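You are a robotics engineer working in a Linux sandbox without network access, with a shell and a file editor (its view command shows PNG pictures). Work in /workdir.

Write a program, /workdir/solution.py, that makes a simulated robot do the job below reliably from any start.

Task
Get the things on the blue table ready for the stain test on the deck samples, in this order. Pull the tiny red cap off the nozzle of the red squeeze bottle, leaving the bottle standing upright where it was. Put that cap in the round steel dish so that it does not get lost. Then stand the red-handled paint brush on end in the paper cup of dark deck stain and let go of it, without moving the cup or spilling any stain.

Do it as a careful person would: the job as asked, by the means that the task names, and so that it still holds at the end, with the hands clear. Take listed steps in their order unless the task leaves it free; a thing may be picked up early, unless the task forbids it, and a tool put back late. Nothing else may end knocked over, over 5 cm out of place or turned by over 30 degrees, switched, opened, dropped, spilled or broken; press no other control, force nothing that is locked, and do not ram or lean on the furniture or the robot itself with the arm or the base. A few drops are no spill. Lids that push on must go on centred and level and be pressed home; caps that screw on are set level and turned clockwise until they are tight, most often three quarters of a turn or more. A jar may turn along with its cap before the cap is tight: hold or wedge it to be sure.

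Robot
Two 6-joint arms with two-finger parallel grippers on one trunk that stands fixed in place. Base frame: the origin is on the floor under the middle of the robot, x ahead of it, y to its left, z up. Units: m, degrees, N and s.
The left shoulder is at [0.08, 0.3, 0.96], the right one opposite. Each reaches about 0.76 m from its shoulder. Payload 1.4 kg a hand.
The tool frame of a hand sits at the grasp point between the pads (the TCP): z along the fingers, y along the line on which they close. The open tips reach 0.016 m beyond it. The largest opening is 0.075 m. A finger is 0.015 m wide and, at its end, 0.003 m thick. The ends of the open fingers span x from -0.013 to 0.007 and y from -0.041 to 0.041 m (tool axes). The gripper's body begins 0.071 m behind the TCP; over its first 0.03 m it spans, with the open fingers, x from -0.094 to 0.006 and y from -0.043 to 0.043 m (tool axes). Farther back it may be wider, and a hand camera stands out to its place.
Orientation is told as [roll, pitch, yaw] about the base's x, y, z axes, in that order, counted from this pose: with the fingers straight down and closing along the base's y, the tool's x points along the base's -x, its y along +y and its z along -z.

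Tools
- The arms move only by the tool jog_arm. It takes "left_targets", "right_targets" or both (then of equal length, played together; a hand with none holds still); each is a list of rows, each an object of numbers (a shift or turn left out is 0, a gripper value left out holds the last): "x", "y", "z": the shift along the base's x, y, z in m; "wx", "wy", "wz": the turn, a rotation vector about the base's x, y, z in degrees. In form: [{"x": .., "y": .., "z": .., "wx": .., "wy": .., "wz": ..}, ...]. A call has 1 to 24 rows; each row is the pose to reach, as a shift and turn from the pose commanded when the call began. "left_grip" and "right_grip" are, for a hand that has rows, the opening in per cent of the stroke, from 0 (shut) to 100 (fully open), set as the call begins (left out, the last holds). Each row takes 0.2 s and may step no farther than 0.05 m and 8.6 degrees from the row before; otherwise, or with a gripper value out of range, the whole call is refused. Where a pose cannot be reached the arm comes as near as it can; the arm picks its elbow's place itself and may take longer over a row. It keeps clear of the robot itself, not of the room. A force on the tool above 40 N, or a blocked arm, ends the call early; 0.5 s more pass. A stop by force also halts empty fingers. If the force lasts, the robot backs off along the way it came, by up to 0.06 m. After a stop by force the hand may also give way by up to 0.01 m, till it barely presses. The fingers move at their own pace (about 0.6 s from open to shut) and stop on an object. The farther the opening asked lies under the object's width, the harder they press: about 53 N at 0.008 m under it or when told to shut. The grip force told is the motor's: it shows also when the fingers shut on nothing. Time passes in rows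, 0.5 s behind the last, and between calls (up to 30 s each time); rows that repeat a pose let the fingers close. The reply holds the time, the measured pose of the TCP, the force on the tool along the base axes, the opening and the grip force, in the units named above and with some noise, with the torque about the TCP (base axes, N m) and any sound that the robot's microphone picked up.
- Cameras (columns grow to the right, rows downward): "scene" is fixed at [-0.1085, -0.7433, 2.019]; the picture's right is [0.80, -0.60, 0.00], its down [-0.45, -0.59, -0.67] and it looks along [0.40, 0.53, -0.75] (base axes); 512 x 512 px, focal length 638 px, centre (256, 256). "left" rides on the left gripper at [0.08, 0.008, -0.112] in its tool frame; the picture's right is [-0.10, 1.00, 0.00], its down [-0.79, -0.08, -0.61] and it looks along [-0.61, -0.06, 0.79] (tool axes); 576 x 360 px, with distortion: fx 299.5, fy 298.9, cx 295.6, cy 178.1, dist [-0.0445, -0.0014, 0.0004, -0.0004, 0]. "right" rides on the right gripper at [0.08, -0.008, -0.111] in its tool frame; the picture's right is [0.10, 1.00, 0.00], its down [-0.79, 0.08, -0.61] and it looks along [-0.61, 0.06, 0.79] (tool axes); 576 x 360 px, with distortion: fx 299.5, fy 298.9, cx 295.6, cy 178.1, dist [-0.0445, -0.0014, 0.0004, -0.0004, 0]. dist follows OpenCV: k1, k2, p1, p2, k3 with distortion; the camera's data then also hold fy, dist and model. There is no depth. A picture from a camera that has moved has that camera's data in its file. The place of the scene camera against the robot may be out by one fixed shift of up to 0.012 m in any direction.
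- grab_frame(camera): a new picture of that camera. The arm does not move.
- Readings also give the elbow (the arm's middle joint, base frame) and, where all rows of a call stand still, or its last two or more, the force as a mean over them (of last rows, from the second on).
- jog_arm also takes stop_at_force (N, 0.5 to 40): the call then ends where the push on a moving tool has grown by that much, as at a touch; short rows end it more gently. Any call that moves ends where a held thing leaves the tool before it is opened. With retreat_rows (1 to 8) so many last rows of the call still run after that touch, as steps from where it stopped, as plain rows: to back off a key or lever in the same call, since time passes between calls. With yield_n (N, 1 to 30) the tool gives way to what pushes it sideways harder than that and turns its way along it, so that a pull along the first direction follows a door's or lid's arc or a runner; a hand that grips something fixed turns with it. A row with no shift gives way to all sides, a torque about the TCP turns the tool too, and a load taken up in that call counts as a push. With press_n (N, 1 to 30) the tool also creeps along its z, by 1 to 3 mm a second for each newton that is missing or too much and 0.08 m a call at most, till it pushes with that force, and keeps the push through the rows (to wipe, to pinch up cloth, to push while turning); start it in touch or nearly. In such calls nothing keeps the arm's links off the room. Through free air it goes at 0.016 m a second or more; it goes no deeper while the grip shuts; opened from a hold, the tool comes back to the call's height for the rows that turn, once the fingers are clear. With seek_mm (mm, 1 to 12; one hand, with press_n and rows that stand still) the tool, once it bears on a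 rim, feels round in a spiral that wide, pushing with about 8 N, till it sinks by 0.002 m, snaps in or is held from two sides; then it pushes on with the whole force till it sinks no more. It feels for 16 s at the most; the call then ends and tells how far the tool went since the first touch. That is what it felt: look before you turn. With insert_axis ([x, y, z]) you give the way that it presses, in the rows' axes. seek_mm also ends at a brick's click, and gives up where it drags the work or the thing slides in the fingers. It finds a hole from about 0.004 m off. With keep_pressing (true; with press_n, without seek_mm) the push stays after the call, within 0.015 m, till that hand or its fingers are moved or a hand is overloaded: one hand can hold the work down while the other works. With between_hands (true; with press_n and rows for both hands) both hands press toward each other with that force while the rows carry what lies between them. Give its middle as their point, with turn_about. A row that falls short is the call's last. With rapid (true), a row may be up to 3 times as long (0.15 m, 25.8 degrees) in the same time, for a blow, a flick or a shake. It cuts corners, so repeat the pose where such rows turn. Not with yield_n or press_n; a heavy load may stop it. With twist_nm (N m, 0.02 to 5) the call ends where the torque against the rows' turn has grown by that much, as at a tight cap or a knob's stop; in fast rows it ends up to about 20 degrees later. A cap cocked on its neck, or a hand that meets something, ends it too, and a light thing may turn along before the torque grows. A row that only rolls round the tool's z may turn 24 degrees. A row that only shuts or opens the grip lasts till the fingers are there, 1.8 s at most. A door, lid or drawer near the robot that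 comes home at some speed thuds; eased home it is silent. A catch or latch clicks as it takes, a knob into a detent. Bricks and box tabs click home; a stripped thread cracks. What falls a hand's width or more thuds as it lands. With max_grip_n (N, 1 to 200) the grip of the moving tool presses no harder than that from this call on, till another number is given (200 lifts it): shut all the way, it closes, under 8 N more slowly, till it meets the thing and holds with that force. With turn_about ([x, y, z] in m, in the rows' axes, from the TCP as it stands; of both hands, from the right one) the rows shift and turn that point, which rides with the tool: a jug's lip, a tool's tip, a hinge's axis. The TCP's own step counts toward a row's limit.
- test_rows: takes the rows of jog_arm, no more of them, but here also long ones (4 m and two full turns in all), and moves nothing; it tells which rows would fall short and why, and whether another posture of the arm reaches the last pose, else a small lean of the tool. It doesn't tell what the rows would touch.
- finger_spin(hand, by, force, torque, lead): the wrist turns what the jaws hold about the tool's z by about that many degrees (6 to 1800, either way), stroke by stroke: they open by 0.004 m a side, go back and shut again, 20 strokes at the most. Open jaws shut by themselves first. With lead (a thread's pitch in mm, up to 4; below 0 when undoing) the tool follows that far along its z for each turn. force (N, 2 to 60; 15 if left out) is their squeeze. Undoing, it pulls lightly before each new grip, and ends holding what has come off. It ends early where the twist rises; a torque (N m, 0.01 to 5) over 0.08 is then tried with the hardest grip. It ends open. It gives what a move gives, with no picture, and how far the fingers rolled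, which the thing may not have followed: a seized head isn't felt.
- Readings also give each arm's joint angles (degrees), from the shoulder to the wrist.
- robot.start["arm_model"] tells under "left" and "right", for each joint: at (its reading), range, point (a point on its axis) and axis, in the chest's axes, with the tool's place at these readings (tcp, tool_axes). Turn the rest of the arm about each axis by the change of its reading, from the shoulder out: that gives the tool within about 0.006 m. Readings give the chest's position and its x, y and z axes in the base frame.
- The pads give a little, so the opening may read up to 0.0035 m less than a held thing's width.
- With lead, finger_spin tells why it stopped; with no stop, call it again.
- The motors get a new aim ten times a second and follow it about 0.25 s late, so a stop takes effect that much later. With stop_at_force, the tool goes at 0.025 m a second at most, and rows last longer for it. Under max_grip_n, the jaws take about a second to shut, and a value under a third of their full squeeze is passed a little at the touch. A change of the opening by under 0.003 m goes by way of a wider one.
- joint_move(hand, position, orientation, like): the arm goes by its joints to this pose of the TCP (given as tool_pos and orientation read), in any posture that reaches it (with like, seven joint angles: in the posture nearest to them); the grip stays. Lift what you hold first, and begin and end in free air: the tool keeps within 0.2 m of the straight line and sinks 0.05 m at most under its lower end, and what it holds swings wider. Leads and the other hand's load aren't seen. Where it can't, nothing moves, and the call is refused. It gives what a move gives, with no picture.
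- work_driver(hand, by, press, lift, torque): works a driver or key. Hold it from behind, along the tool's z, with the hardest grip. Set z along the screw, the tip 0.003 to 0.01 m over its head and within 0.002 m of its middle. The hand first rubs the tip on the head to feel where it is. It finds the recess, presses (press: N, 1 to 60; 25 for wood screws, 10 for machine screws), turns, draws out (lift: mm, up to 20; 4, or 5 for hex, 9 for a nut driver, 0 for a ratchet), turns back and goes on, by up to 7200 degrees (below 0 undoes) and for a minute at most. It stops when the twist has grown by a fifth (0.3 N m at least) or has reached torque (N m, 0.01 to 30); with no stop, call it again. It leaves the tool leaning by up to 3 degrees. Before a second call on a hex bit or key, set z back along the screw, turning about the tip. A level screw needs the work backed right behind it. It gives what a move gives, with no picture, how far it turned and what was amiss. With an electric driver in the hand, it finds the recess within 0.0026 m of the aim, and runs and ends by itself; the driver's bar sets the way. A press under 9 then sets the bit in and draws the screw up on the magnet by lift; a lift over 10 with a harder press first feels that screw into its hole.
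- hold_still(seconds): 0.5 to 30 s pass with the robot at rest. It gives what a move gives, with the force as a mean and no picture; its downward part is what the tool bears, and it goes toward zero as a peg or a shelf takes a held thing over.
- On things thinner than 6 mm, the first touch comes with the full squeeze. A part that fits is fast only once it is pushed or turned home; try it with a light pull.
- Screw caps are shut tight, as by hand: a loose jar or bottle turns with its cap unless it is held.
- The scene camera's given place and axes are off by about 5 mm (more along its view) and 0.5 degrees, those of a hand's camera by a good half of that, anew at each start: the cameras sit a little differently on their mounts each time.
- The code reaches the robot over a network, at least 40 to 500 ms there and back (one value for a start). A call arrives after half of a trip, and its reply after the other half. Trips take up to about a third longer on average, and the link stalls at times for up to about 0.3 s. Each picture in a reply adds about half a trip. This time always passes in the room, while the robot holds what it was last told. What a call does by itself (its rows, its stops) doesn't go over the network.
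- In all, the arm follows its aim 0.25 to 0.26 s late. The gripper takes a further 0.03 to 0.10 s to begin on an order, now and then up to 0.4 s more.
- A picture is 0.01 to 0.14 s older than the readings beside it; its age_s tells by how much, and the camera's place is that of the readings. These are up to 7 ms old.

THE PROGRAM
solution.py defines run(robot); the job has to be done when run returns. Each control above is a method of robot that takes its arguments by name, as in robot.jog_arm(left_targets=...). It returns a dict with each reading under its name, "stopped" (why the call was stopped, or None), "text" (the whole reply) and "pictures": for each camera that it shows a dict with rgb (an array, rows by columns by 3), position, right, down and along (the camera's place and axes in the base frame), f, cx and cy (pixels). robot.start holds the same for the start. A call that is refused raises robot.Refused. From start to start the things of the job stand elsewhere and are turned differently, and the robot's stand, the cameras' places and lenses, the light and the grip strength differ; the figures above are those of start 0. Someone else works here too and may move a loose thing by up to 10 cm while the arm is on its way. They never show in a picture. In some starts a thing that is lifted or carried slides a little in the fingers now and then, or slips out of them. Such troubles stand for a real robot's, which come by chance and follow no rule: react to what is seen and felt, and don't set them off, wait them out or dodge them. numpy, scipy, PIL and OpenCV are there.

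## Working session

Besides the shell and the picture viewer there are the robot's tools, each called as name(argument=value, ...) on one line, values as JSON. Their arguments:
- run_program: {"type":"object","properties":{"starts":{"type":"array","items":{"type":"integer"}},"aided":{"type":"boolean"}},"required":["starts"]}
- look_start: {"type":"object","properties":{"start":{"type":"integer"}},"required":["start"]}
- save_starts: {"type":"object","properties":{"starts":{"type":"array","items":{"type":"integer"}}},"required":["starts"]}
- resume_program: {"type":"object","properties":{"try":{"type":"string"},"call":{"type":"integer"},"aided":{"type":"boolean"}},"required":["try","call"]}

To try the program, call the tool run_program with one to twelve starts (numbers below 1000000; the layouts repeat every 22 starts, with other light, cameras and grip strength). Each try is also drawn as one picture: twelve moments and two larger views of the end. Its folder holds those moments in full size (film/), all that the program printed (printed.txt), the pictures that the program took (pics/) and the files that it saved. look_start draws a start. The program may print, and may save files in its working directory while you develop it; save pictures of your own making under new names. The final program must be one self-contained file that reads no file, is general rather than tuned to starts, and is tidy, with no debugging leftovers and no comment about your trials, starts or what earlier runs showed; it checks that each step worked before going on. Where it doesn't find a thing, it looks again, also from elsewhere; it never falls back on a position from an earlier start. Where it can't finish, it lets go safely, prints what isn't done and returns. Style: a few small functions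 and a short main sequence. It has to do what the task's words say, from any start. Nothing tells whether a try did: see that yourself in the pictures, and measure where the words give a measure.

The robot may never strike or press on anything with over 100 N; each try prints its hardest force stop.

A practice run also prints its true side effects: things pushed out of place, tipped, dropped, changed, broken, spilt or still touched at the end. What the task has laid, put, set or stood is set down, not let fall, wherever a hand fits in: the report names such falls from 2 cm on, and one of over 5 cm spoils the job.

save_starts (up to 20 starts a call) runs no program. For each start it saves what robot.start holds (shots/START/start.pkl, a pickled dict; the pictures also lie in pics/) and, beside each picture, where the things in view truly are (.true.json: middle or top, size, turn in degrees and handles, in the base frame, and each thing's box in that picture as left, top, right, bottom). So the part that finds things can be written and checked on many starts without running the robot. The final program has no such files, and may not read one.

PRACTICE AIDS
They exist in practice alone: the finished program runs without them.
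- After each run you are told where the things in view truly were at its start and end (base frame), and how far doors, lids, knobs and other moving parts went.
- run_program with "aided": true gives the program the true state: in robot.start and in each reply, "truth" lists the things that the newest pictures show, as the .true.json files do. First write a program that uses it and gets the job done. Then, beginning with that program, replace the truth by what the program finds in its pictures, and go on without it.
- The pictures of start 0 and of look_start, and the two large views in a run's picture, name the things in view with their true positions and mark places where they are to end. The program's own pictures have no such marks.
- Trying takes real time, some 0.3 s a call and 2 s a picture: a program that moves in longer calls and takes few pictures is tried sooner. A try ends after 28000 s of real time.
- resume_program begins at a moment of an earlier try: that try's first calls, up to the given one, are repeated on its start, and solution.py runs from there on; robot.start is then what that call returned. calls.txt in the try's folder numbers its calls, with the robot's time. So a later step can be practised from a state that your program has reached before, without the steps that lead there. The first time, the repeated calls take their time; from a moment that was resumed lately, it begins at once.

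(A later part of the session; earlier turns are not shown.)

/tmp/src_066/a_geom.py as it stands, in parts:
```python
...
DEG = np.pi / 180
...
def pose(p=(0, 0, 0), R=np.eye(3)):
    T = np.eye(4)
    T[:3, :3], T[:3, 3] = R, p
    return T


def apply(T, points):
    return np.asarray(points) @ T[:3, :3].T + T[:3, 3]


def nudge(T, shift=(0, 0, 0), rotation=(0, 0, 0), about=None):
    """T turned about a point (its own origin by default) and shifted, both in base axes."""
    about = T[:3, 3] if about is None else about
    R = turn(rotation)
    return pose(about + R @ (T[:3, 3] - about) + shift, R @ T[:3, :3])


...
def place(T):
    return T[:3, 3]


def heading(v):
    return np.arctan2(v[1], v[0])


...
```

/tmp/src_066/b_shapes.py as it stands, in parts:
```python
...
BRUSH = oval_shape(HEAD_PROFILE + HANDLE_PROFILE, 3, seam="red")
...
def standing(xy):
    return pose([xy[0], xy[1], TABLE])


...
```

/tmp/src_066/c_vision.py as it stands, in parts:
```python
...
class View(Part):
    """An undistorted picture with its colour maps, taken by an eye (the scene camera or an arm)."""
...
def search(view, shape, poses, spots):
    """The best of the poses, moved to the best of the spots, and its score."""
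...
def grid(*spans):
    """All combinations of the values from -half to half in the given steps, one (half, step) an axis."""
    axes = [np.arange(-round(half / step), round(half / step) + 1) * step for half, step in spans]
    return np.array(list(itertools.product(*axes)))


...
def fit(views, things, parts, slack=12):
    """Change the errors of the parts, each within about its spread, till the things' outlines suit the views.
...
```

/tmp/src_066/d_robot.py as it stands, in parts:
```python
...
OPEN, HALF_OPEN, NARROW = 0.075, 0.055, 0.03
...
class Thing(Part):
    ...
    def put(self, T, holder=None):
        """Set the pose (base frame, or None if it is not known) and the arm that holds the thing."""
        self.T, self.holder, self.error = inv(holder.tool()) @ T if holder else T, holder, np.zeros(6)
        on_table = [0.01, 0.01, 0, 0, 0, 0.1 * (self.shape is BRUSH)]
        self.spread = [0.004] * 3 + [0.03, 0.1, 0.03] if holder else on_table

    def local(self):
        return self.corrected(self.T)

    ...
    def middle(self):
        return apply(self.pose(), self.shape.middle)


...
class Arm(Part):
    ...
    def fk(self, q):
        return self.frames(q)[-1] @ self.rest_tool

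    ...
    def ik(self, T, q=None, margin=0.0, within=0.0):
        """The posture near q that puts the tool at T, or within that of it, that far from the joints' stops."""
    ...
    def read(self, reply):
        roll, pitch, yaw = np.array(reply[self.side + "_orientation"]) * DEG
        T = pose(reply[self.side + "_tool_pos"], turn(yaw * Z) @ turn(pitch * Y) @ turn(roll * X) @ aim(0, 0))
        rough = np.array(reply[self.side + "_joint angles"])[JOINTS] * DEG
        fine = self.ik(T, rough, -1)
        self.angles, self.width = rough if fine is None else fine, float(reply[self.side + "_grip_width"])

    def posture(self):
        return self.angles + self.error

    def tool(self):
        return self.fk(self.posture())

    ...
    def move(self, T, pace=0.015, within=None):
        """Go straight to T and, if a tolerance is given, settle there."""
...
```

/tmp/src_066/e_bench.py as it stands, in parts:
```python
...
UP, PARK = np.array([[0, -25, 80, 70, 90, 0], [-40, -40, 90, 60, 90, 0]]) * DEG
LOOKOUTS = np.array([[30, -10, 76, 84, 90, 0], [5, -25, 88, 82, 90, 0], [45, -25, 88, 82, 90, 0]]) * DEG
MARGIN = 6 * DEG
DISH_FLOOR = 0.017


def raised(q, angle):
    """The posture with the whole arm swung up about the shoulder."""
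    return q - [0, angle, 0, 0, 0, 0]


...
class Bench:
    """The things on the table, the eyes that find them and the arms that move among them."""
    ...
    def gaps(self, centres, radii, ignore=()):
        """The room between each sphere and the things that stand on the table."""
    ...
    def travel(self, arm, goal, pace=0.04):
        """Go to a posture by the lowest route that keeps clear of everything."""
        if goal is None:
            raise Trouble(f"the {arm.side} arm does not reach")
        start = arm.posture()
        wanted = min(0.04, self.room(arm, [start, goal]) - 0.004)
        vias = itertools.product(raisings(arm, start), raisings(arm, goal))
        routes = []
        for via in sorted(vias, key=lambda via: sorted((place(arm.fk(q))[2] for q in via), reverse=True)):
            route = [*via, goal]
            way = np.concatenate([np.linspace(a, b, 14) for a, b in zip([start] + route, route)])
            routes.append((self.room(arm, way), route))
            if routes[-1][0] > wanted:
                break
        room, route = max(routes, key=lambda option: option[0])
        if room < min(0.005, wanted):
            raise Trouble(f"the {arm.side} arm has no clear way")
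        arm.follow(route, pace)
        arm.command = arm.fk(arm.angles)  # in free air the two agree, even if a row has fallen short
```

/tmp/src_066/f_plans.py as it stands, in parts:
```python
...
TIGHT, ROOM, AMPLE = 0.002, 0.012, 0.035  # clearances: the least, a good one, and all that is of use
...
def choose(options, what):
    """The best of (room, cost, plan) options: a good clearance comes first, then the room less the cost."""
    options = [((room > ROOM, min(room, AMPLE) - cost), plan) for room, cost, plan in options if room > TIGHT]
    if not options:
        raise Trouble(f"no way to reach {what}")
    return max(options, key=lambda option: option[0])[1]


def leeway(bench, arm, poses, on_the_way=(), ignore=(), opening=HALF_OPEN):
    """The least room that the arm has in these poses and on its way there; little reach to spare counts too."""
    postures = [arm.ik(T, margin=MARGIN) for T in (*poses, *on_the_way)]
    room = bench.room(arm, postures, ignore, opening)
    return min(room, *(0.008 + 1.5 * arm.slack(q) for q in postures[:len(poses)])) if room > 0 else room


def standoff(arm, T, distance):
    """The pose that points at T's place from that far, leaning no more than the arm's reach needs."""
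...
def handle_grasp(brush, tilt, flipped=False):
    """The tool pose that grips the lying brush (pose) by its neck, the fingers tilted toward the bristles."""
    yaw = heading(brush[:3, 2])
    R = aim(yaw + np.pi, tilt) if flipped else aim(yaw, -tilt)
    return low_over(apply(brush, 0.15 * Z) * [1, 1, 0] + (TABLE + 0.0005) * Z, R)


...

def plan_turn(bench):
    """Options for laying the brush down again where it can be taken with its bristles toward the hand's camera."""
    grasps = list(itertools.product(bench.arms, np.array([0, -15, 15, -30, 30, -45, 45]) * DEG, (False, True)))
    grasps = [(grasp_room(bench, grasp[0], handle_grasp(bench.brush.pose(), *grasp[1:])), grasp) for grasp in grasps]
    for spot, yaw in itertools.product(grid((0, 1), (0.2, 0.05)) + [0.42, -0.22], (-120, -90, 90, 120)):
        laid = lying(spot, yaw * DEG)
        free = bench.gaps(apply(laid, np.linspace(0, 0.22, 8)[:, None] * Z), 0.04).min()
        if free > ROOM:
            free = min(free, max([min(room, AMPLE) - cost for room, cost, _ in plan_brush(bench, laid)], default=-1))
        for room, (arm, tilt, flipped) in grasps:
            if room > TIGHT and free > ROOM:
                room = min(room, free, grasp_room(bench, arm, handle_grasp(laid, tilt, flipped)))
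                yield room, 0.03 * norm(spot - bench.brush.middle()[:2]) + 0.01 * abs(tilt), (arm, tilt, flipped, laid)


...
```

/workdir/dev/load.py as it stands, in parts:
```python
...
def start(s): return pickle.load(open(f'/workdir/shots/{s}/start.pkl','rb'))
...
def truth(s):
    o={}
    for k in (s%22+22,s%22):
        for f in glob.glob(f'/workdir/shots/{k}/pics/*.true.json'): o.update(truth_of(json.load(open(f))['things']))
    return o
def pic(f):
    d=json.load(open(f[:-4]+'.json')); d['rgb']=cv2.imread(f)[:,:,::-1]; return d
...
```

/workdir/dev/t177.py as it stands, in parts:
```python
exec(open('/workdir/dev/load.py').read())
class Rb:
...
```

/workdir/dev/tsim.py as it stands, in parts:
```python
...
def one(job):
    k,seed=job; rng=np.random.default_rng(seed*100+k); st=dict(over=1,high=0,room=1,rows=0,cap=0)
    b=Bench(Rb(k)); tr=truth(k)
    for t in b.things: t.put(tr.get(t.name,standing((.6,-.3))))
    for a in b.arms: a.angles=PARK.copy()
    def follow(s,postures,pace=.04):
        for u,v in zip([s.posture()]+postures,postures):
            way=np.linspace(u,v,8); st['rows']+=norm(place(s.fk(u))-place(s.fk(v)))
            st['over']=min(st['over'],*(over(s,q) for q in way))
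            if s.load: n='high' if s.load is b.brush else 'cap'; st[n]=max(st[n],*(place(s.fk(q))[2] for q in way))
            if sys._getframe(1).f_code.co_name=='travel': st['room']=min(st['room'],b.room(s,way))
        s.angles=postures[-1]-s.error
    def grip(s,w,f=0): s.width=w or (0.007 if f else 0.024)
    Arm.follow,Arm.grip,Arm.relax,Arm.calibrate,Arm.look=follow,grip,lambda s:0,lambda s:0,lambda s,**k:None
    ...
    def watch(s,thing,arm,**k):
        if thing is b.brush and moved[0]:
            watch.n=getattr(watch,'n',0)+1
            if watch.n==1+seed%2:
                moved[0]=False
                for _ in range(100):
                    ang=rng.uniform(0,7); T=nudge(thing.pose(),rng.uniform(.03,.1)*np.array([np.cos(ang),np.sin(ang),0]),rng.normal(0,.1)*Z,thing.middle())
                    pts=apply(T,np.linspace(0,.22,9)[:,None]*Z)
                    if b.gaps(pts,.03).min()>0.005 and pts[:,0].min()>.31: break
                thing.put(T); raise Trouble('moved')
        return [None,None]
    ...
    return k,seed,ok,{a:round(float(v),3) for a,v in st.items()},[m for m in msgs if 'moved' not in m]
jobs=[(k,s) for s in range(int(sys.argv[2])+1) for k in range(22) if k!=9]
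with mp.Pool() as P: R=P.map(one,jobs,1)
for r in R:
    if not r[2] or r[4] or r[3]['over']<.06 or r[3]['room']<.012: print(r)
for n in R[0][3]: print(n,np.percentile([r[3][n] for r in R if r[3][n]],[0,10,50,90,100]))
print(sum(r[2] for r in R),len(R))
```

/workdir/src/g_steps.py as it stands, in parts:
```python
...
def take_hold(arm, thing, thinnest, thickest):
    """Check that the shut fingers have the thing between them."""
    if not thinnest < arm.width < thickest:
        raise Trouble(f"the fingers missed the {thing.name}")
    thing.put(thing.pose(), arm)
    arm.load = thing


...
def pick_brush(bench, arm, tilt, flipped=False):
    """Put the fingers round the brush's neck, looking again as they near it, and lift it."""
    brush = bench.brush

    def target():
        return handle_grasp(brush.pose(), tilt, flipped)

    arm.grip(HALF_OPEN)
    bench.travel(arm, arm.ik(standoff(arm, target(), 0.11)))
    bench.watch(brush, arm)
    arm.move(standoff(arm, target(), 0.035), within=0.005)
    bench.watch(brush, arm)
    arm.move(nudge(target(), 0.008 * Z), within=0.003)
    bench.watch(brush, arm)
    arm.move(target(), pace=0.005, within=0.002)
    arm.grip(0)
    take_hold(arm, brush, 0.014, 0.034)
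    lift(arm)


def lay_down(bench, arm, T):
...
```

View /workdir/runs/076_start170/film.png

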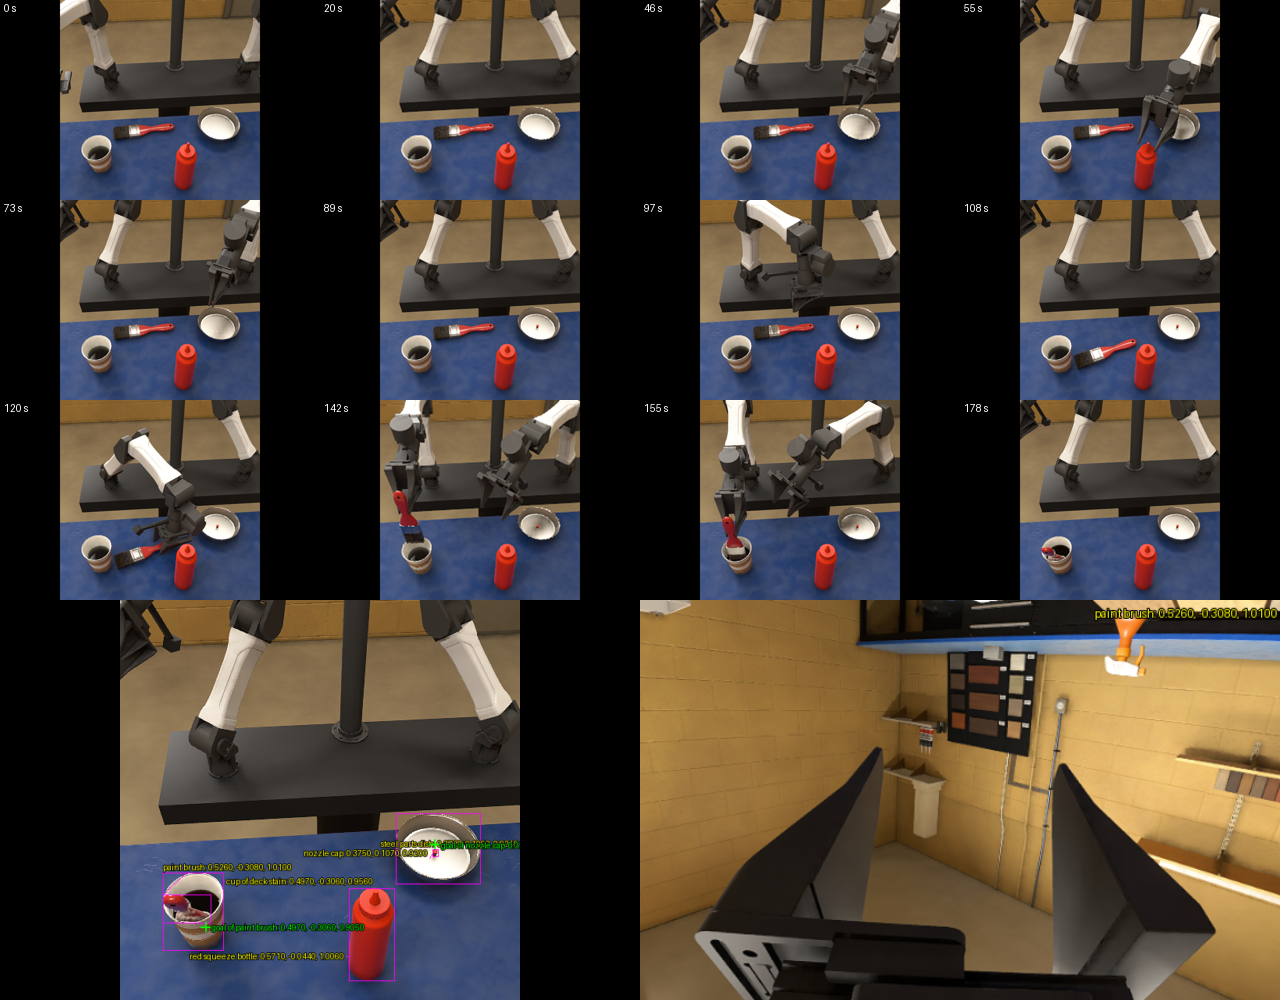

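```bash
cd /workdir && python3 dev/t177.py 170 076_start170 086_scene.png | cut -c1-120; cd runs/076_start170/pics && python3 - <<'E'
exec(open('/workdir/dev/load.py').read())
class Rb:
    def __init__(s,k): s.start=start(k)
b=Bench(Rb(170%22)); tr=truth(170)
for t in b.things: t.put(tr.get(t.name))
v=View(pic('004_scene.png'),b.scene); fit([v],[b.bottle,b.dish,b.cup],[b.scene],24)
for f in sorted(glob.glob('*_scene.png'))[10:]:
    v=View(pic(f),b.scene); b.cup.put(tr['cup']); s=fit([v],[b.cup],[b.cup]); print(f,s.round(2),(b.cup.error[:2]*1000).round(1))
E
cd /workdir; python3 - <<'E'
import glob,re,ast,numpy as np
D=[]
for f in sorted(glob.glob('runs/0[3-7]*/trace.txt')):
    first=True
    for l in open(f):
        if 'pick_brush right grip 0 ' in l or 'pick_brush left grip 0 ' in l: first=True
        if "dip_brush/locate ['brush']" in l and first:
            first=False
            m=re.search(r" d (\[\[.*?\]\])",l); d=ast.literal_eval(m.group(1))[0]; r=re.findall(r"array\(\[(.*?)\]\)",l)
            D.append(d); 
            if d[2]<-11 or np.hypot(*d[:2])>15: print(f,d,r)
D=np.array(D); print(len(D),np.percentile(D[:,2],[0,5,50,95,100]))
E
```

```text
True [ 0.4525 -0.1506  0.908 ] 108.60983816931342
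lift [[34.0, 39.0, 68.0, 75.0, 97.0, -74.0], [34.0, 25.0, 68.0, 75.0, 97.0, -74.0]]
  tool [ 0.441 -0.117  0.917] tip [ 0.489 -0.26   0.908] room -0.004 gap 0.001 out 0.001 over -0.108
  tool [ 0.44  -0.117  1.015] tip [ 0.491 -0.259  0.996] room 0.001 gap 0.001 out 0.001 over -0.013
travel [[34.0, 25.0, 68.0, 75.0, 97.0, -74.0], [34.0, 9.0, 68.0, 75.0, 97.0, -74.0], [-1.0, -17.0, 109.0, 5.0, 90.0, 0.0
  tool [ 0.44  -0.117  1.015] tip [ 0.491 -0.259  0.996] room 0.001 gap 0.001 out 0.001 over -0.013
  tool [ 0.439 -0.118  1.023] tip [ 0.49  -0.259  1.004] room 0.001 gap 0.001 out 0.001 over -0.006
  tool [ 0.438 -0.119  1.032] tip [ 0.489 -0.26   1.012] room 0.001 gap 0.001 out 0.000 over 0.000
  tool [ 0.436 -0.12   1.04 ] tip [ 0.488 -0.26   1.019] room 0.001 gap 0.001 out 0.001 over -0.000
  tool [ 0.435 -0.121  1.049] tip [ 0.487 -0.261  1.027] room 0.005 gap 0.005 out 0.001 over 0.005
  tool [ 0.433 -0.122  1.057] tip [ 0.486 -0.262  1.035] room 0.010 gap 0.013 out 0.006 over 0.011
  tool [ 0.431 -0.123  1.065] tip [ 0.485 -0.263  1.042] room 0.017 gap 0.019 out 0.006 over 0.018
  tool [ 0.429 -0.124  1.074] tip [ 0.483 -0.264  1.05 ] room 0.023 gap 0.026 out 0.006 over 0.025
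  tool [ 0.427 -0.126  1.082] tip [ 0.481 -0.265  1.057] room 0.030 gap 0.033 out 0.007 over 0.032
  tool [ 0.425 -0.127  1.09 ] tip [ 0.48  -0.266  1.065] room 0.037 gap 0.040 out 0.007 over 0.040
  tool [ 0.423 -0.129  1.098] tip [ 0.478 -0.268  1.072] room 0.044 gap 0.047 out 0.007 over 0.047
  tool [ 0.42  -0.131  1.106] tip [ 0.476 -0.269  1.079] room 0.051 gap 0.054 out 0.007 over 0.054
  tool [ 0.417 -0.133  1.114] tip [ 0.473 -0.27   1.087] room 0.058 gap 0.061 out 0.008 over 0.061
  tool [ 0.415 -0.134  1.122] tip [ 0.471 -0.272  1.094] room 0.065 gap 0.068 out 0.008 over 0.067
  tool [ 0.415 -0.134  1.122] tip [ 0.471 -0.272  1.094] room 0.065 gap 0.068 out 0.008 over 0.067
  tool [ 0.425 -0.146  1.124] tip [ 0.465 -0.287  1.085] room 0.056 gap 0.058 out 0.006 over 0.058
  tool [ 0.435 -0.158  1.126] tip [ 0.459 -0.298  1.074] room 0.046 gap 0.048 out 0.007 over 0.047
  tool [ 0.444 -0.17   1.129] tip [ 0.454 -0.307  1.064] room 0.036 gap 0.038 out 0.009 over 0.037
  tool [ 0.452 -0.183  1.132] tip [ 0.451 -0.313  1.054] room 0.028 gap 0.029 out 0.010 over 0.027
  tool [ 0.46  -0.196  1.136] tip [ 0.448 -0.316  1.044] room 0.020 gap 0.021 out 0.010 over 0.018
  tool [ 0.466 -0.209  1.14 ] tip [ 0.448 -0.317  1.036] room 0.013 gap 0.013 out 0.007 over 0.012
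  tool [ 0.472 -0.223  1.145] tip [ 0.45  -0.317  1.029] room 0.007 gap 0.007 out 0.003 over 0.006
  tool [ 0.477 -0.236  1.151] tip [ 0.454 -0.316  1.025] room 0.004 gap 0.002 out 0.000 over 0.002
  tool [ 0.481 -0.25   1.158] tip [ 0.459 -0.314  1.022] room 0.003 gap 0.001 out -0.005 over 0.001
  tool [ 0.484 -0.264  1.165] tip [ 0.466 -0.312  1.022] room 0.005 gap 0.003 out -0.012 over 0.003
  tool [ 0.485 -0.279  1.173] tip [ 0.474 -0.31   1.025] room 0.010 gap 0.009 out -0.017 over 0.009
  tool [ 0.485 -0.293  1.182] tip [ 0.483 -0.308  1.031] room 0.018 gap 0.017 out -0.021 over 0.017
  tool [ 0.483 -0.307  1.191] tip [ 0.492 -0.307  1.04 ] room 0.028 gap 0.028 out -0.040 over 0.028
070_scene.png [[1.]] [-0.2 -0.1]
072_scene.png [[1.]] [-0.1 -0.1]
073_scene.png [[1.]] [-0.1 -0.1]
078_scene.png [[1.]] [-0.2 -0.1]
081_scene.png [[1.]] [-0.2 -0.1]
085_scene.png [[1.]] [-0.2 -0.1]
086_scene.png [[1.]] [-0.2 -0.1]
091_scene.png [[1.]] [-0.2 -0.2]
094_scene.png [[1.]] [-0.2 -0.2]
097_scene.png [[1.]] [-0.2 -0.2]
104_scene.png [[1.]] [-0.2 -0.2]
113_scene.png [[0.91]] [4.6 0.8]
117_scene.png [[0.93]] [4.8 0.8]
123_scene.png [[0.91]] [4.8 0.8]
128_scene.png [[0.94]] [4.7 0.7]
133_scene.png [[0.9]] [4.6 0.7]
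143_scene.png [[1.]] [4.5 0.9]
38 [-10.1    -8.72   -2.35    3.705   4.5  ]
```

```bash
cd /workdir && cp -r src /tmp/src_076 && cat dev/ed.py && python3 - <<'E'
import re
def sub(f,a,b):
    s=open(f).read(); assert s.count(a)==1,(f,s.count(a),a); open(f,'w').write(s.replace(a,b))
sub('src/e_bench.py','''        """Go to a posture by the lowest route that keeps clear of everything."""
''','''        """Go to a posture by the lowest route that keeps clear; only the rise and the descent may be tight."""
''')
sub('src/e_bench.py','''            way = np.concatenate([np.linspace(a, b, 14) for a, b in zip([start] + route, route)])
            routes.append((self.room(arm, way), route))
            if routes[-1][0] > wanted:
                break
        room, route = max(routes, key=lambda option: option[0])
''','''            up, across, down = (self.room(arm, np.linspace(a, b, 14)) for a, b in zip([start] + route, route))
            spare = min(up - wanted, across - max(wanted, PASSING), down - wanted)
            routes.append((spare, min(up, across, down), route))
            if spare > 0:
                break
        _, room, route = max(routes, key=lambda option: option[0])
''')
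sub('src/e_bench.py','''MARGIN = 6 * DEG
''','''MARGIN = 6 * DEG
PASSING = 0.024  # the room that a moving hand or load needs
''')
sub('src/f_plans.py','''def plan_turn(bench):''','''def plan_clearing(bench, arm):
    """Options for a pose a little above the tool's, drawn away from whatever stands close to its load."""
    for shift in grid((0.03, 0.015), (0.03, 0.015), (0, 1)):
        T = nudge(arm.tool(), shift + 0.03 * Z)
        yield bench.room(arm, [arm.ik(T, arm.posture(), MARGIN)]), 0.2 * norm(shift), T


def plan_turn(bench):''')
sub('src/g_steps.py','''    take_hold(arm, brush, 0.014, 0.034)
''','''    take_hold(arm, brush, 0.014, 0.034)
    if bench.gaps(apply(brush.pose(), BRUSH.rings.reshape(-1, 3)), 0).min() < PASSING:
        arm.move(choose(plan_clearing(bench, arm), "a place to lift the brush from"), pace=0.008)
''')
E
python3 dev/t177.py 177 076_start177 082_scene.png | cut -c1-170 | awk 'NR<8 || NR%2==0'; python3 dev/t177.py 170 076_start170 086_scene.png | cut -c1-170| awk 'NR<8 || NR%2==0'
```

```text
def sub(f,*pairs):
    p='/workdir/src/'+f if not f.startswith('dev') else '/workdir/'+f
    s=open(p).read()
    for a,b in zip(pairs[::2],pairs[1::2]):
        assert a in s,(f,a)
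        s=s.replace(a,b)
    open(p,'w').write(s)
def between(f,a,b,new):
    p='/workdir/src/'+f; s=open(p).read(); i=s.index(a); j=s.index(b,i) if b else len(s)
    open(p,'w').write(s[:i]+new+s[j:])
True [ 0.4419 -0.0816  0.908 ] 141.5582130088835
move [[43.0, 32.0, 79.0, 68.0, 97.0, -99.0], [44.0, 35.0, 72.0, 73.0, 97.0, -97.0], [46.0, 38.0, 63.0, 78.0, 97.0, -96.0]]
  tool [ 0.414 -0.059  0.917] tip [ 0.532 -0.153  0.908] room -0.004 gap -0.001 out -0.001 over -0.104
  tool [ 0.414 -0.044  0.932] tip [ 0.532 -0.138  0.923] room 0.011 gap 0.014 out 0.014 over -0.089
  tool [ 0.414 -0.044  0.932] tip [ 0.532 -0.138  0.923] room 0.011 gap 0.014 out 0.014 over -0.089
  tool [ 0.414 -0.029  0.947] tip [ 0.532 -0.123  0.938] room 0.026 gap 0.029 out 0.029 over -0.074
lift [[46.0, 38.0, 63.0, 78.0, 97.0, -96.0], [46.0, 24.0, 63.0, 78.0, 97.0, -96.0]]
  tool [ 0.414 -0.029  0.947] tip [ 0.532 -0.123  0.938] room 0.026 gap 0.029 out 0.029 over -0.074
travel [[46.0, 24.0, 63.0, 78.0, 97.0, -96.0], [46.0, -0.0, 63.0, 78.0, 97.0, -96.0], [10.0, -10.0, 104.0, 3.0, 90.0, 0.0], [10.0, -10.0, 104.0, 3.0, 90.0, 0.0]]
  tool [ 0.405 -0.038  1.063] tip [ 0.525 -0.131  1.058] room 0.044 gap 0.045 out 0.024 over 0.038
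  tool [ 0.4   -0.043  1.089] tip [ 0.52  -0.136  1.085] room 0.064 gap 0.066 out 0.024 over 0.061
  tool [ 0.393 -0.05   1.114] tip [ 0.513 -0.142  1.112] room 0.086 gap 0.089 out 0.020 over 0.086
  tool [ 0.386 -0.058  1.139] tip [ 0.506 -0.15   1.138] room 0.109 gap 0.112 out 0.016 over 0.111
  tool [ 0.377 -0.067  1.163] tip [ 0.497 -0.159  1.163] room 0.133 gap 0.136 out 0.013 over 0.135
  tool [ 0.368 -0.076  1.187] tip [ 0.488 -0.169  1.188] room 0.156 gap 0.159 out 0.013 over 0.159
  tool [ 0.357 -0.087  1.209] tip [ 0.477 -0.18   1.211] room 0.179 gap 0.182 out 0.016 over 0.181
  tool [ 0.373 -0.094  1.206] tip [ 0.479 -0.202  1.196] room 0.162 gap 0.165 out 0.010 over 0.164
  tool [ 0.403 -0.11   1.199] tip [ 0.478 -0.235  1.159] room 0.127 gap 0.128 out 0.014 over 0.127
  tool [ 0.43  -0.127  1.193] tip [ 0.475 -0.252  1.12 ] room 0.091 gap 0.091 out 0.019 over 0.090
  tool [ 0.455 -0.147  1.188] tip [ 0.476 -0.254  1.084] room 0.059 gap 0.058 out 0.014 over 0.056
  tool [ 0.477 -0.168  1.186] tip [ 0.483 -0.246  1.056] room 0.035 gap 0.032 out 0.001 over 0.032
  tool [ 0.495 -0.192  1.187] tip [ 0.498 -0.232  1.041] room 0.025 gap 0.023 out -0.018 over 0.023
  tool [ 0.509 -0.219  1.191] tip [ 0.518 -0.217  1.04 ] room 0.028 gap 0.028 out -0.040 over 0.028
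True [ 0.4525 -0.1506  0.908 ] 108.60983816931342
move [[34.0, 39.0, 68.0, 75.0, 97.0, -74.0], [36.0, 37.0, 68.0, 77.0, 97.0, -72.0], [38.0, 35.0, 68.0, 80.0, 97.0, -70.0]]
  tool [ 0.441 -0.117  0.917] tip [ 0.489 -0.26   0.908] room -0.004 gap 0.001 out 0.001 over -0.108
  tool [ 0.426 -0.109  0.932] tip [ 0.474 -0.252  0.923] room 0.011 gap 0.012 out 0.012 over -0.084
  tool [ 0.426 -0.109  0.932] tip [ 0.474 -0.252  0.923] room 0.011 gap 0.012 out 0.012 over -0.084
  tool [ 0.411 -0.102  0.947] tip [ 0.459 -0.245  0.938] room 0.024 gap 0.024 out 0.024 over -0.069
lift [[38.0, 35.0, 68.0, 80.0, 97.0, -70.0], [38.0, 21.0, 68.0, 80.0, 97.0, -70.0]]
  tool [ 0.411 -0.102  0.947] tip [ 0.459 -0.245  0.938] room 0.024 gap 0.024 out 0.024 over -0.069
travel [[38.0, 21.0, 68.0, 80.0, 97.0, -70.0], [38.0, -11.0, 68.0, 80.0, 97.0, -70.0], [-1.0, -17.0, 109.0, 5.0, 90.0, 0.0], [-1.0, -17.0, 109.0, 5.0, 90.0, 0.0]]
  tool [ 0.402 -0.109  1.055] tip [ 0.454 -0.249  1.032] room 0.030 gap 0.029 out 0.023 over 0.018
  tool [ 0.394 -0.115  1.086] tip [ 0.448 -0.254  1.059] room 0.048 gap 0.049 out 0.029 over 0.039
  tool [ 0.385 -0.122  1.116] tip [ 0.44  -0.26   1.086] room 0.070 gap 0.072 out 0.034 over 0.063
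  tool [ 0.373 -0.131  1.145] tip [ 0.431 -0.267  1.111] room 0.093 gap 0.095 out 0.039 over 0.087
  tool [ 0.36  -0.142  1.173] tip [ 0.42  -0.276  1.136] room 0.117 gap 0.119 out 0.047 over 0.109
  tool [ 0.344 -0.154  1.199] tip [ 0.407 -0.286  1.159] room 0.141 gap 0.143 out 0.056 over 0.132
  tool [ 0.327 -0.167  1.224] tip [ 0.393 -0.297  1.181] room 0.165 gap 0.167 out 0.068 over 0.152
  tool [ 0.343 -0.171  1.22 ] tip [ 0.394 -0.303  1.165] room 0.150 gap 0.151 out 0.066 over 0.136
  tool [ 0.375 -0.183  1.212] tip [ 0.4   -0.309  1.133] room 0.119 gap 0.120 out 0.059 over 0.105
  tool [ 0.404 -0.199  1.205] tip [ 0.409 -0.31   1.102] room 0.089 gap 0.090 out 0.046 over 0.077
  tool [ 0.431 -0.22   1.199] tip [ 0.424 -0.307  1.076] room 0.061 gap 0.061 out 0.030 over 0.053
  tool [ 0.454 -0.246  1.195] tip [ 0.444 -0.304  1.056] room 0.038 gap 0.037 out 0.011 over 0.036
  tool [ 0.471 -0.275  1.192] tip [ 0.467 -0.304  1.043] room 0.029 gap 0.027 out -0.007 over 0.027
  tool [ 0.483 -0.307  1.191] tip [ 0.492 -0.307  1.04 ] room 0.028 gap 0.028 out -0.040 over 0.028
```

```bash
cd /workdir && python3 - <<'E'
s=open('dev/tsim.py').read()
s=s.replace("st=dict(over=1,high=0,room=1,rows=0,cap=0)","st=dict(over=1,high=0,room=1,rows=0,cap=0,across=1,lift=1)")
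s=s.replace("        s.angles=postures[-1]-s.error\n","""        who=sys._getframe(1).f_code.co_name; who2=sys._getframe(2).f_code.co_name
        if who=='travel': st['across']=min(st['across'],b.room(s,np.linspace(postures[0],postures[1],30)))
        if s.load is b.brush and 'lift' in (who,who2):
            for q in np.linspace(s.posture(),postures[-1],10): st['lift']=min(st['lift'],b.gaps(apply(s.fk(q)@s.load.local(),BRUSH.rings.reshape(-1,3)),0).min()+1e-6)
        s.angles=postures[-1]-s.error
""")
s=s.replace("for _ in range(100):","for _ in range(300):")
s=s.replace("if b.gaps(pts,.03).min()>0.005 and pts[:,0].min()>.31: break","""g=b.gaps(apply(T,BRUSH.rings.reshape(-1,3)),0).min()
                    if 0<g<(0.015 if _<200 else 1) and pts[:,0].min()>.31: break""")
s=s.replace("or r[3]['room']<.012","or r[3]['across']<.02 or r[3]['lift']<.012")
open('dev/tsim2.py','w').write(s)
E
nproc; (time timeout 560 python3 dev/tsim2.py /workdir/src 4) 2>&1 | cut -c1-330
```

```text
2
(1, 1, True, {'over': 0.082, 'high': 1.19, 'room': 0.025, 'rows': 7.178, 'cap': 0.0, 'across': 0.025, 'lift': 0.007}, [])
(2, 1, True, {'over': 0.082, 'high': 1.188, 'room': 0.025, 'rows': 5.922, 'cap': 0.0, 'across': 0.025, 'lift': 0.007}, [])
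(3, 1, False, {'over': 0.082, 'high': 0.0, 'room': 0.036, 'rows': 2.759, 'cap': 0.0, 'across': 0.053, 'lift': 1.0}, ['Could not yet : no way to reach the brush.', 'Could not yet : no way to reach the brush.'])
(8, 1, True, {'over': 0.082, 'high': 1.19, 'room': 0.025, 'rows': 7.707, 'cap': 0.0, 'across': 0.025, 'lift': 0.006}, [])
(11, 1, True, {'over': 0.082, 'high': 1.2, 'room': 0.028, 'rows': 7.356, 'cap': 0.0, 'across': 0.028, 'lift': 0.011}, [])
(16, 1, True, {'over': 0.082, 'high': 1.228, 'room': 0.028, 'rows': 5.576, 'cap': 0.0, 'across': 0.028, 'lift': 0.003}, [])
(2, 2, True, {'over': 0.082, 'high': 1.22, 'room': 0.028, 'rows': 7.267, 'cap': 0.0, 'across': 0.028, 'lift': 0.011}, [])
(3, 2, False, {'over': 0.082, 'high': 0.0, 'room': 0.077, 'rows': 2.593, 'cap': 0.0, 'across': 0.073, 'lift': 1.0}, ['Could not yet : no way to reach the brush.', 'Could not yet : no way to reach the brush.'])
(6, 2, False, {'over': 0.082, 'high': 0.0, 'room': 0.105, 'rows': 2.513, 'cap': 0.0, 'across': 0.105, 'lift': 1.0}, ['Could not yet : no way to reach the brush.', 'Could not yet : no way to reach the brush.'])
(8, 2, True, {'over': 0.082, 'high': 1.198, 'room': 0.028, 'rows': 7.588, 'cap': 0.0, 'across': 0.028, 'lift': 0.01}, [])
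(18, 2, True, {'over': 0.082, 'high': 1.2, 'room': 0.027, 'rows': 6.926, 'cap': 0.0, 'across': 0.027, 'lift': 0.007}, [])
(20, 2, True, {'over': 0.082, 'high': 1.239, 'room': 0.028, 'rows': 7.285, 'cap': 0.0, 'across': 0.028, 'lift': 0.009}, [])
(1, 3, True, {'over': 0.082, 'high': 1.19, 'room': 0.025, 'rows': 7.203, 'cap': 0.0, 'across': 0.025, 'lift': 0.001}, [])
(3, 3, True, {'over': 0.082, 'high': 1.206, 'room': 0.028, 'rows': 5.508, 'cap': 0.0, 'across': 0.027, 'lift': 0.008}, [])
(6, 3, False, {'over': 0.082, 'high': 0.0, 'room': 0.036, 'rows': 2.645, 'cap': 0.0, 'across': 0.036, 'lift': 1.0}, ['Could not yet : no way to reach the brush.', 'Could not yet : no way to reach the brush.'])
(8, 3, True, {'over': 0.082, 'high': 1.19, 'room': 0.025, 'rows': 7.723, 'cap': 0.0, 'across': 0.025, 'lift': 0.007}, [])
(14, 3, False, {'over': 0.082, 'high': 0.0, 'room': 0.034, 'rows': 2.492, 'cap': 0.0, 'across': 0.034, 'lift': 1.0}, ['Could not yet : no way to reach the brush.', 'Could not yet : no way to reach the brush.'])
(18, 3, True, {'over': 0.082, 'high': 1.2, 'room': 0.027, 'rows': 7.057, 'cap': 0.0, 'across': 0.027, 'lift': 0.002}, [])
(20, 3, False, {'over': 0.082, 'high': 0.0, 'room': 0.033, 'rows': 2.862, 'cap': 0.0, 'across': 0.039, 'lift': 1.0}, ['Could not yet : no way to reach the brush.', 'Could not yet : no way to reach the brush.'])
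(1, 4, True, {'over': 0.082, 'high': 1.19, 'room': 0.025, 'rows': 7.051, 'cap': 0.0, 'across': 0.025, 'lift': 0.002}, [])
(2, 4, True, {'over': 0.082, 'high': 1.188, 'room': 0.026, 'rows': 5.786, 'cap': 0.0, 'across': 0.026, 'lift': 0.003}, [])
(3, 4, True, {'over': 0.082, 'high': 1.217, 'room': 0.028, 'rows': 7.062, 'cap': 0.0, 'across': 0.028, 'lift': 0.006}, [])
(6, 4, False, {'over': 0.082, 'high': 0.0, 'room': 0.105, 'rows': 2.513, 'cap': 0.0, 'across': 0.105, 'lift': 1.0}, ['Could not yet : no way to reach the brush.', 'Could not yet : no way to reach the brush.'])
(8, 4, True, {'over': 0.082, 'high': 1.19, 'room': 0.025, 'rows': 7.582, 'cap': 0.0, 'across': 0.025, 'lift': 0.011}, [])
(11, 4, True, {'over': 0.082, 'high': 1.2, 'room': 0.028, 'rows': 7.223, 'cap': 0.0, 'across': 0.028, 'lift': 0.006}, [])
(18, 4, True, {'over': 0.082, 'high': 1.2, 'room': 0.027, 'rows': 6.937, 'cap': 0.0, 'across': 0.027, 'lift': 0.009}, [])
(20, 4, False, {'over': 0.082, 'high': 0.0, 'room': 0.054, 'rows': 2.707, 'cap': 0.0, 'across': 0.054, 'lift': 1.0}, ['Could not yet : no way to reach the brush.', 'Could not yet : no way to reach the brush.'])
over [0.082 0.082 0.082 0.082 0.082]
high [1.188  1.1906 1.205  1.229  1.239 ]
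room [0.025 0.025 0.028 0.028 0.105]
rows [2.492  5.1216 6.275  7.5624 7.887 ]
cap [1.151 1.152 1.153 1.153 1.153]
across [0.022 0.025 0.028 0.028 0.105]
lift [0.001  0.007  0.031  0.1696 1.    ]
97 105

real	5m15.849s
user	10m22.938s
sys	0m0.494s
```

```bash
cd /workdir && cat > dev/treach.py <<'E'
import multiprocessing as mp
exec(open('/workdir/dev/load.py').read())
class Rb:
    class Refused(Exception): pass
    def __init__(s,k): s.start=start(k)
def one(k):
    rng=np.random.default_rng(k); b=Bench(Rb(k)); tr=truth(k); out=[]
    for t in b.things: t.put(tr.get(t.name,standing((.6,-.3))))
    for a in b.arms: a.angles=PARK.copy()
    T0=b.brush.pose(); mid=b.brush.middle()
    while len(out)<40:
        ang=rng.uniform(0,2*np.pi); T=nudge(T0,rng.uniform(.06,.1)*np.array([np.cos(ang),np.sin(ang),0]),rng.normal(0,.2)*Z,mid)
        pts=apply(T,BRUSH.rings.reshape(-1,3))
        d={t.name:norm((pts-place(t.pose()))[:,:2],axis=1).min()-r for t,r in ((b.cup,.031),(b.bottle,.0285),(b.dish,.075))}
        if min(d.values())<.012 or pts[:,0].min()<.29: continue
        def best(along):
            r=-1
            for arm,tilt,fl in itertools.product(b.arms,np.array([0,-15,15,-30,30,-45,45])*DEG,(False,True)):
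                G=handle_grasp(T@pose((along-.15)*Z),tilt,fl); q=arm.ik(G,margin=MARGIN)
                if q is not None: r=max(r,leeway(b,arm,[G],[standoff(arm,G,.11),arm.fk(raised(q,15*DEG))],opening=OPEN if along<.1 else HALF_OPEN))
                if r>ROOM: break
            return round(float(r),3)
        r=best(.15)
        out.append((k,r,*( (best(.075),best(.195)) if r<ROOM else (1,1)),{n:round(float(v),3) for n,v in d.items()},apply(T,BRUSH.middle).round(3).tolist(),round(heading(T[:3,2])/DEG)))
    return out
with mp.Pool() as P: R=sum(P.map(one,[k for k in range(22) if k!=9],1),[])
for r in R:
    if r[1]<.006: print(r)
print(len(R),'neck<=TIGHT',sum(r[1]<=TIGHT for r in R),'neck<ROOM',sum(r[1]<ROOM for r in R),'with ferrule',sum(max(r[1:3])<=TIGHT for r in R),sum(max(r[1:3])<ROOM for r in R),'all',sum(max(r[1:4])<=TIGHT for r in R))
E
time timeout 570 python3 dev/treach.py; grep -l "brush has been moved" runs/0[4-7]*/printed.txt | wc -l; grep -h "has been moved" runs/0[4-7]*/printed.txt | sed 's/at call [0-9]*: //' | sort | uniq -c; ls -d runs/0[4-7]* | wc -l
```

```text
(3, 0.005, -0.002, 0.013, {'cup': 0.026, 'bottle': 0.219, 'dish': 0.093}, [0.469, -0.121, 0.908], 88)
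(3, -0.003, 0.016, 0.008, {'cup': 0.053, 'bottle': 0.205, 'dish': 0.104}, [0.454, -0.12, 0.908], 57)
(3, -0.021, 0.02, -0.018, {'cup': 0.033, 'bottle': 0.185, 'dish': 0.113}, [0.477, -0.107, 0.908], 40)
(3, -0.018, 0.002, -0.003, {'cup': 0.022, 'bottle': 0.165, 'dish': 0.093}, [0.493, -0.099, 0.908], 51)
(3, 0.004, 0.012, 0.014, {'cup': 0.041, 'bottle': 0.181, 'dish': 0.076}, [0.468, -0.097, 0.908], 63)
(3, 0.003, 0.014, 0.023, {'cup': 0.058, 'bottle': 0.202, 'dish': 0.092}, [0.45, -0.11, 0.908], 61)
(3, -0.017, 0.02, -0.003, {'cup': 0.037, 'bottle': 0.205, 'dish': 0.112}, [0.467, -0.129, 0.908], 58)
(3, -0.01, 0.021, 0.008, {'cup': 0.046, 'bottle': 0.219, 'dish': 0.111}, [0.458, -0.135, 0.908], 68)
(3, -0.008, 0.013, 0.015, {'cup': 0.042, 'bottle': 0.197, 'dish': 0.094}, [0.464, -0.115, 0.908], 64)
(3, 0.003, -0.029, 0.001, {'cup': 0.013, 'bottle': 0.149, 'dish': 0.031}, [0.497, -0.061, 0.908], 79)
(5, -0.015, -0.014, 0.002, {'cup': 0.047, 'bottle': 0.108, 'dish': 0.185}, [0.595, -0.234, 0.908], 53)
(5, -0.002, -0.008, 0.012, {'cup': 0.012, 'bottle': 0.175, 'dish': 0.213}, [0.544, -0.3, 0.908], 45)
(6, -0.009, 0.005, 0.006, {'cup': 0.238, 'bottle': 0.161, 'dish': 0.017}, [0.454, -0.073, 0.908], -1)
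(6, -0.01, 0.015, -0.001, {'cup': 0.227, 'bottle': 0.135, 'dish': 0.024}, [0.487, -0.078, 0.908], 25)
(14, -0.022, -0.008, 0.01, {'cup': 0.03, 'bottle': 0.114, 'dish': 0.373}, [0.563, -0.353, 0.908], -142)
(14, -0.011, -0.003, 0.013, {'cup': 0.043, 'bottle': 0.114, 'dish': 0.384}, [0.572, -0.338, 0.908], -152)
(14, 0.003, 0.006, 0.02, {'cup': 0.054, 'bottle': 0.133, 'dish': 0.39}, [0.589, -0.327, 0.908], -167)
(14, -0.006, -0.011, 0.015, {'cup': 0.035, 'bottle': 0.118, 'dish': 0.37}, [0.549, -0.353, 0.908], -144)
(20, -0.02, 0.013, -0.025, {'cup': 0.028, 'bottle': 0.217, 'dish': 0.167}, [0.505, -0.114, 0.908], -4)
(20, -0.006, 0.016, -0.0, {'cup': 0.171, 'bottle': 0.132, 'dish': 0.025}, [0.444, 0.065, 0.908], -24)
(20, 0.004, 0.025, -0.022, {'cup': 0.033, 'bottle': 0.216, 'dish': 0.159}, [0.483, -0.102, 0.908], -6)
(20, -0.006, 0.019, 0.006, {'cup': 0.049, 'bottle': 0.183, 'dish': 0.142}, [0.482, -0.11, 0.908], 24)
(20, -0.008, 0.012, 0.006, {'cup': 0.174, 'bottle': 0.101, 'dish': 0.022}, [0.477, 0.047, 0.908], -11)
(20, -0.015, 0.003, -0.004, {'cup': 0.187, 'bottle': 0.067, 'dish': 0.013}, [0.504, 0.048, 0.908], 0)
(20, -0.01, 0.013, -0.015, {'cup': 0.043, 'bottle': 0.208, 'dish': 0.136}, [0.529, -0.095, 0.908], -15)
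(20, 0.001, 0.013, 0.003, {'cup': 0.16, 'bottle': 0.065, 'dish': 0.033}, [0.514, 0.028, 0.908], 10)
(20, -0.009, -0.0, 0.009, {'cup': 0.174, 'bottle': 0.094, 'dish': 0.013}, [0.489, 0.049, 0.908], -13)
(20, -0.009, 0.009, -0.005, {'cup': 0.035, 'bottle': 0.182, 'dish': 0.152}, [0.537, -0.098, 0.908], 4)
840 neck<=TIGHT 22 neck<ROOM 53 with ferrule 7 21 all 2
19
      1 Could not yet put the cap in the dish: the dish has been moved.
     19 Could not yet stand the brush in the cup: the brush has been moved.
      1 Could not yet stand the brush in the cup: the cup has been moved.
119
real	0m32.426s
user	0m59.612s
sys	0m0.276s
```

```bash
cd /workdir && python3 - <<'E'
s=open('dev/tsim2.py').read()
s=s.replace("            for q in np.linspace(s.posture(),postures[-1],10): st['lift']","""            for q in np.linspace(s.posture(),postures[-1],4):
                pts=apply(s.fk(q)@s.load.local(),BRUSH.rings.reshape(-1,3)); gg=b.gaps(pts,0); i=gg.argmin()
                near=min((b.cup,b.bottle,b.dish),key=lambda t:norm((pts[i]-place(t.pose()))[:2])-t.shape.radius)
                if gg[i]<.012: sys.stdout.write(f'{k} {seed} {near.name} along {BRUSH.rings.reshape(-1,3)[i,2]:.3f} z {pts[i,2]:.3f} gap {gg[i]:.3f}\\n')
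            for q in np.linspace(s.posture(),postures[-1],10): st['lift']""")
s=s.replace("jobs=[(k,s) for s in range(int(sys.argv[2])+1) for k in range(22) if k!=9]","jobs=[(1,3),(16,1),(18,3),(2,4),(8,1),(20,2)]")
s=s.replace("for n in R[0][3]:","for n in []:")
open('/tmp/tsim3.py','w').write(s)
E
python3 /tmp/tsim3.py /workdir/src 0 | cut -c1-200
```

```text
1 3 dish along 0.219 z 0.938 gap 0.001
2 4 dish along 0.219 z 0.938 gap 0.003
8 1 bottle along 0.222 z 0.938 gap 0.006
8 1 bottle along 0.222 z 0.992 gap 0.007
8 1 bottle along 0.222 z 1.045 gap 0.012
16 1 dish along 0.222 z 0.938 gap 0.003
18 3 cup along 0.214 z 0.938 gap 0.002
18 3 cup along 0.214 z 0.980 gap 0.002
18 3 cup along 0.214 z 1.020 gap 0.010
20 2 dish along 0.207 z 0.938 gap 0.009
(1, 3, True, {'over': 0.082, 'high': 1.19, 'room': 0.025, 'rows': 7.203, 'cap': 0.0, 'across': 0.025, 'lift': 0.001}, [])
(16, 1, True, {'over': 0.082, 'high': 1.228, 'room': 0.028, 'rows': 5.576, 'cap': 0.0, 'across': 0.028, 'lift': 0.003}, [])
(18, 3, True, {'over': 0.082, 'high': 1.2, 'room': 0.027, 'rows': 7.057, 'cap': 0.0, 'across': 0.027, 'lift': 0.002}, [])
(2, 4, True, {'over': 0.082, 'high': 1.188, 'room': 0.026, 'rows': 5.786, 'cap': 0.0, 'across': 0.026, 'lift': 0.003}, [])
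(8, 1, True, {'over': 0.082, 'high': 1.19, 'room': 0.025, 'rows': 7.707, 'cap': 0.0, 'across': 0.025, 'lift': 0.006}, [])
(20, 2, True, {'over': 0.082, 'high': 1.239, 'room': 0.028, 'rows': 7.285, 'cap': 0.0, 'across': 0.028, 'lift': 0.009}, [])
6 6
```

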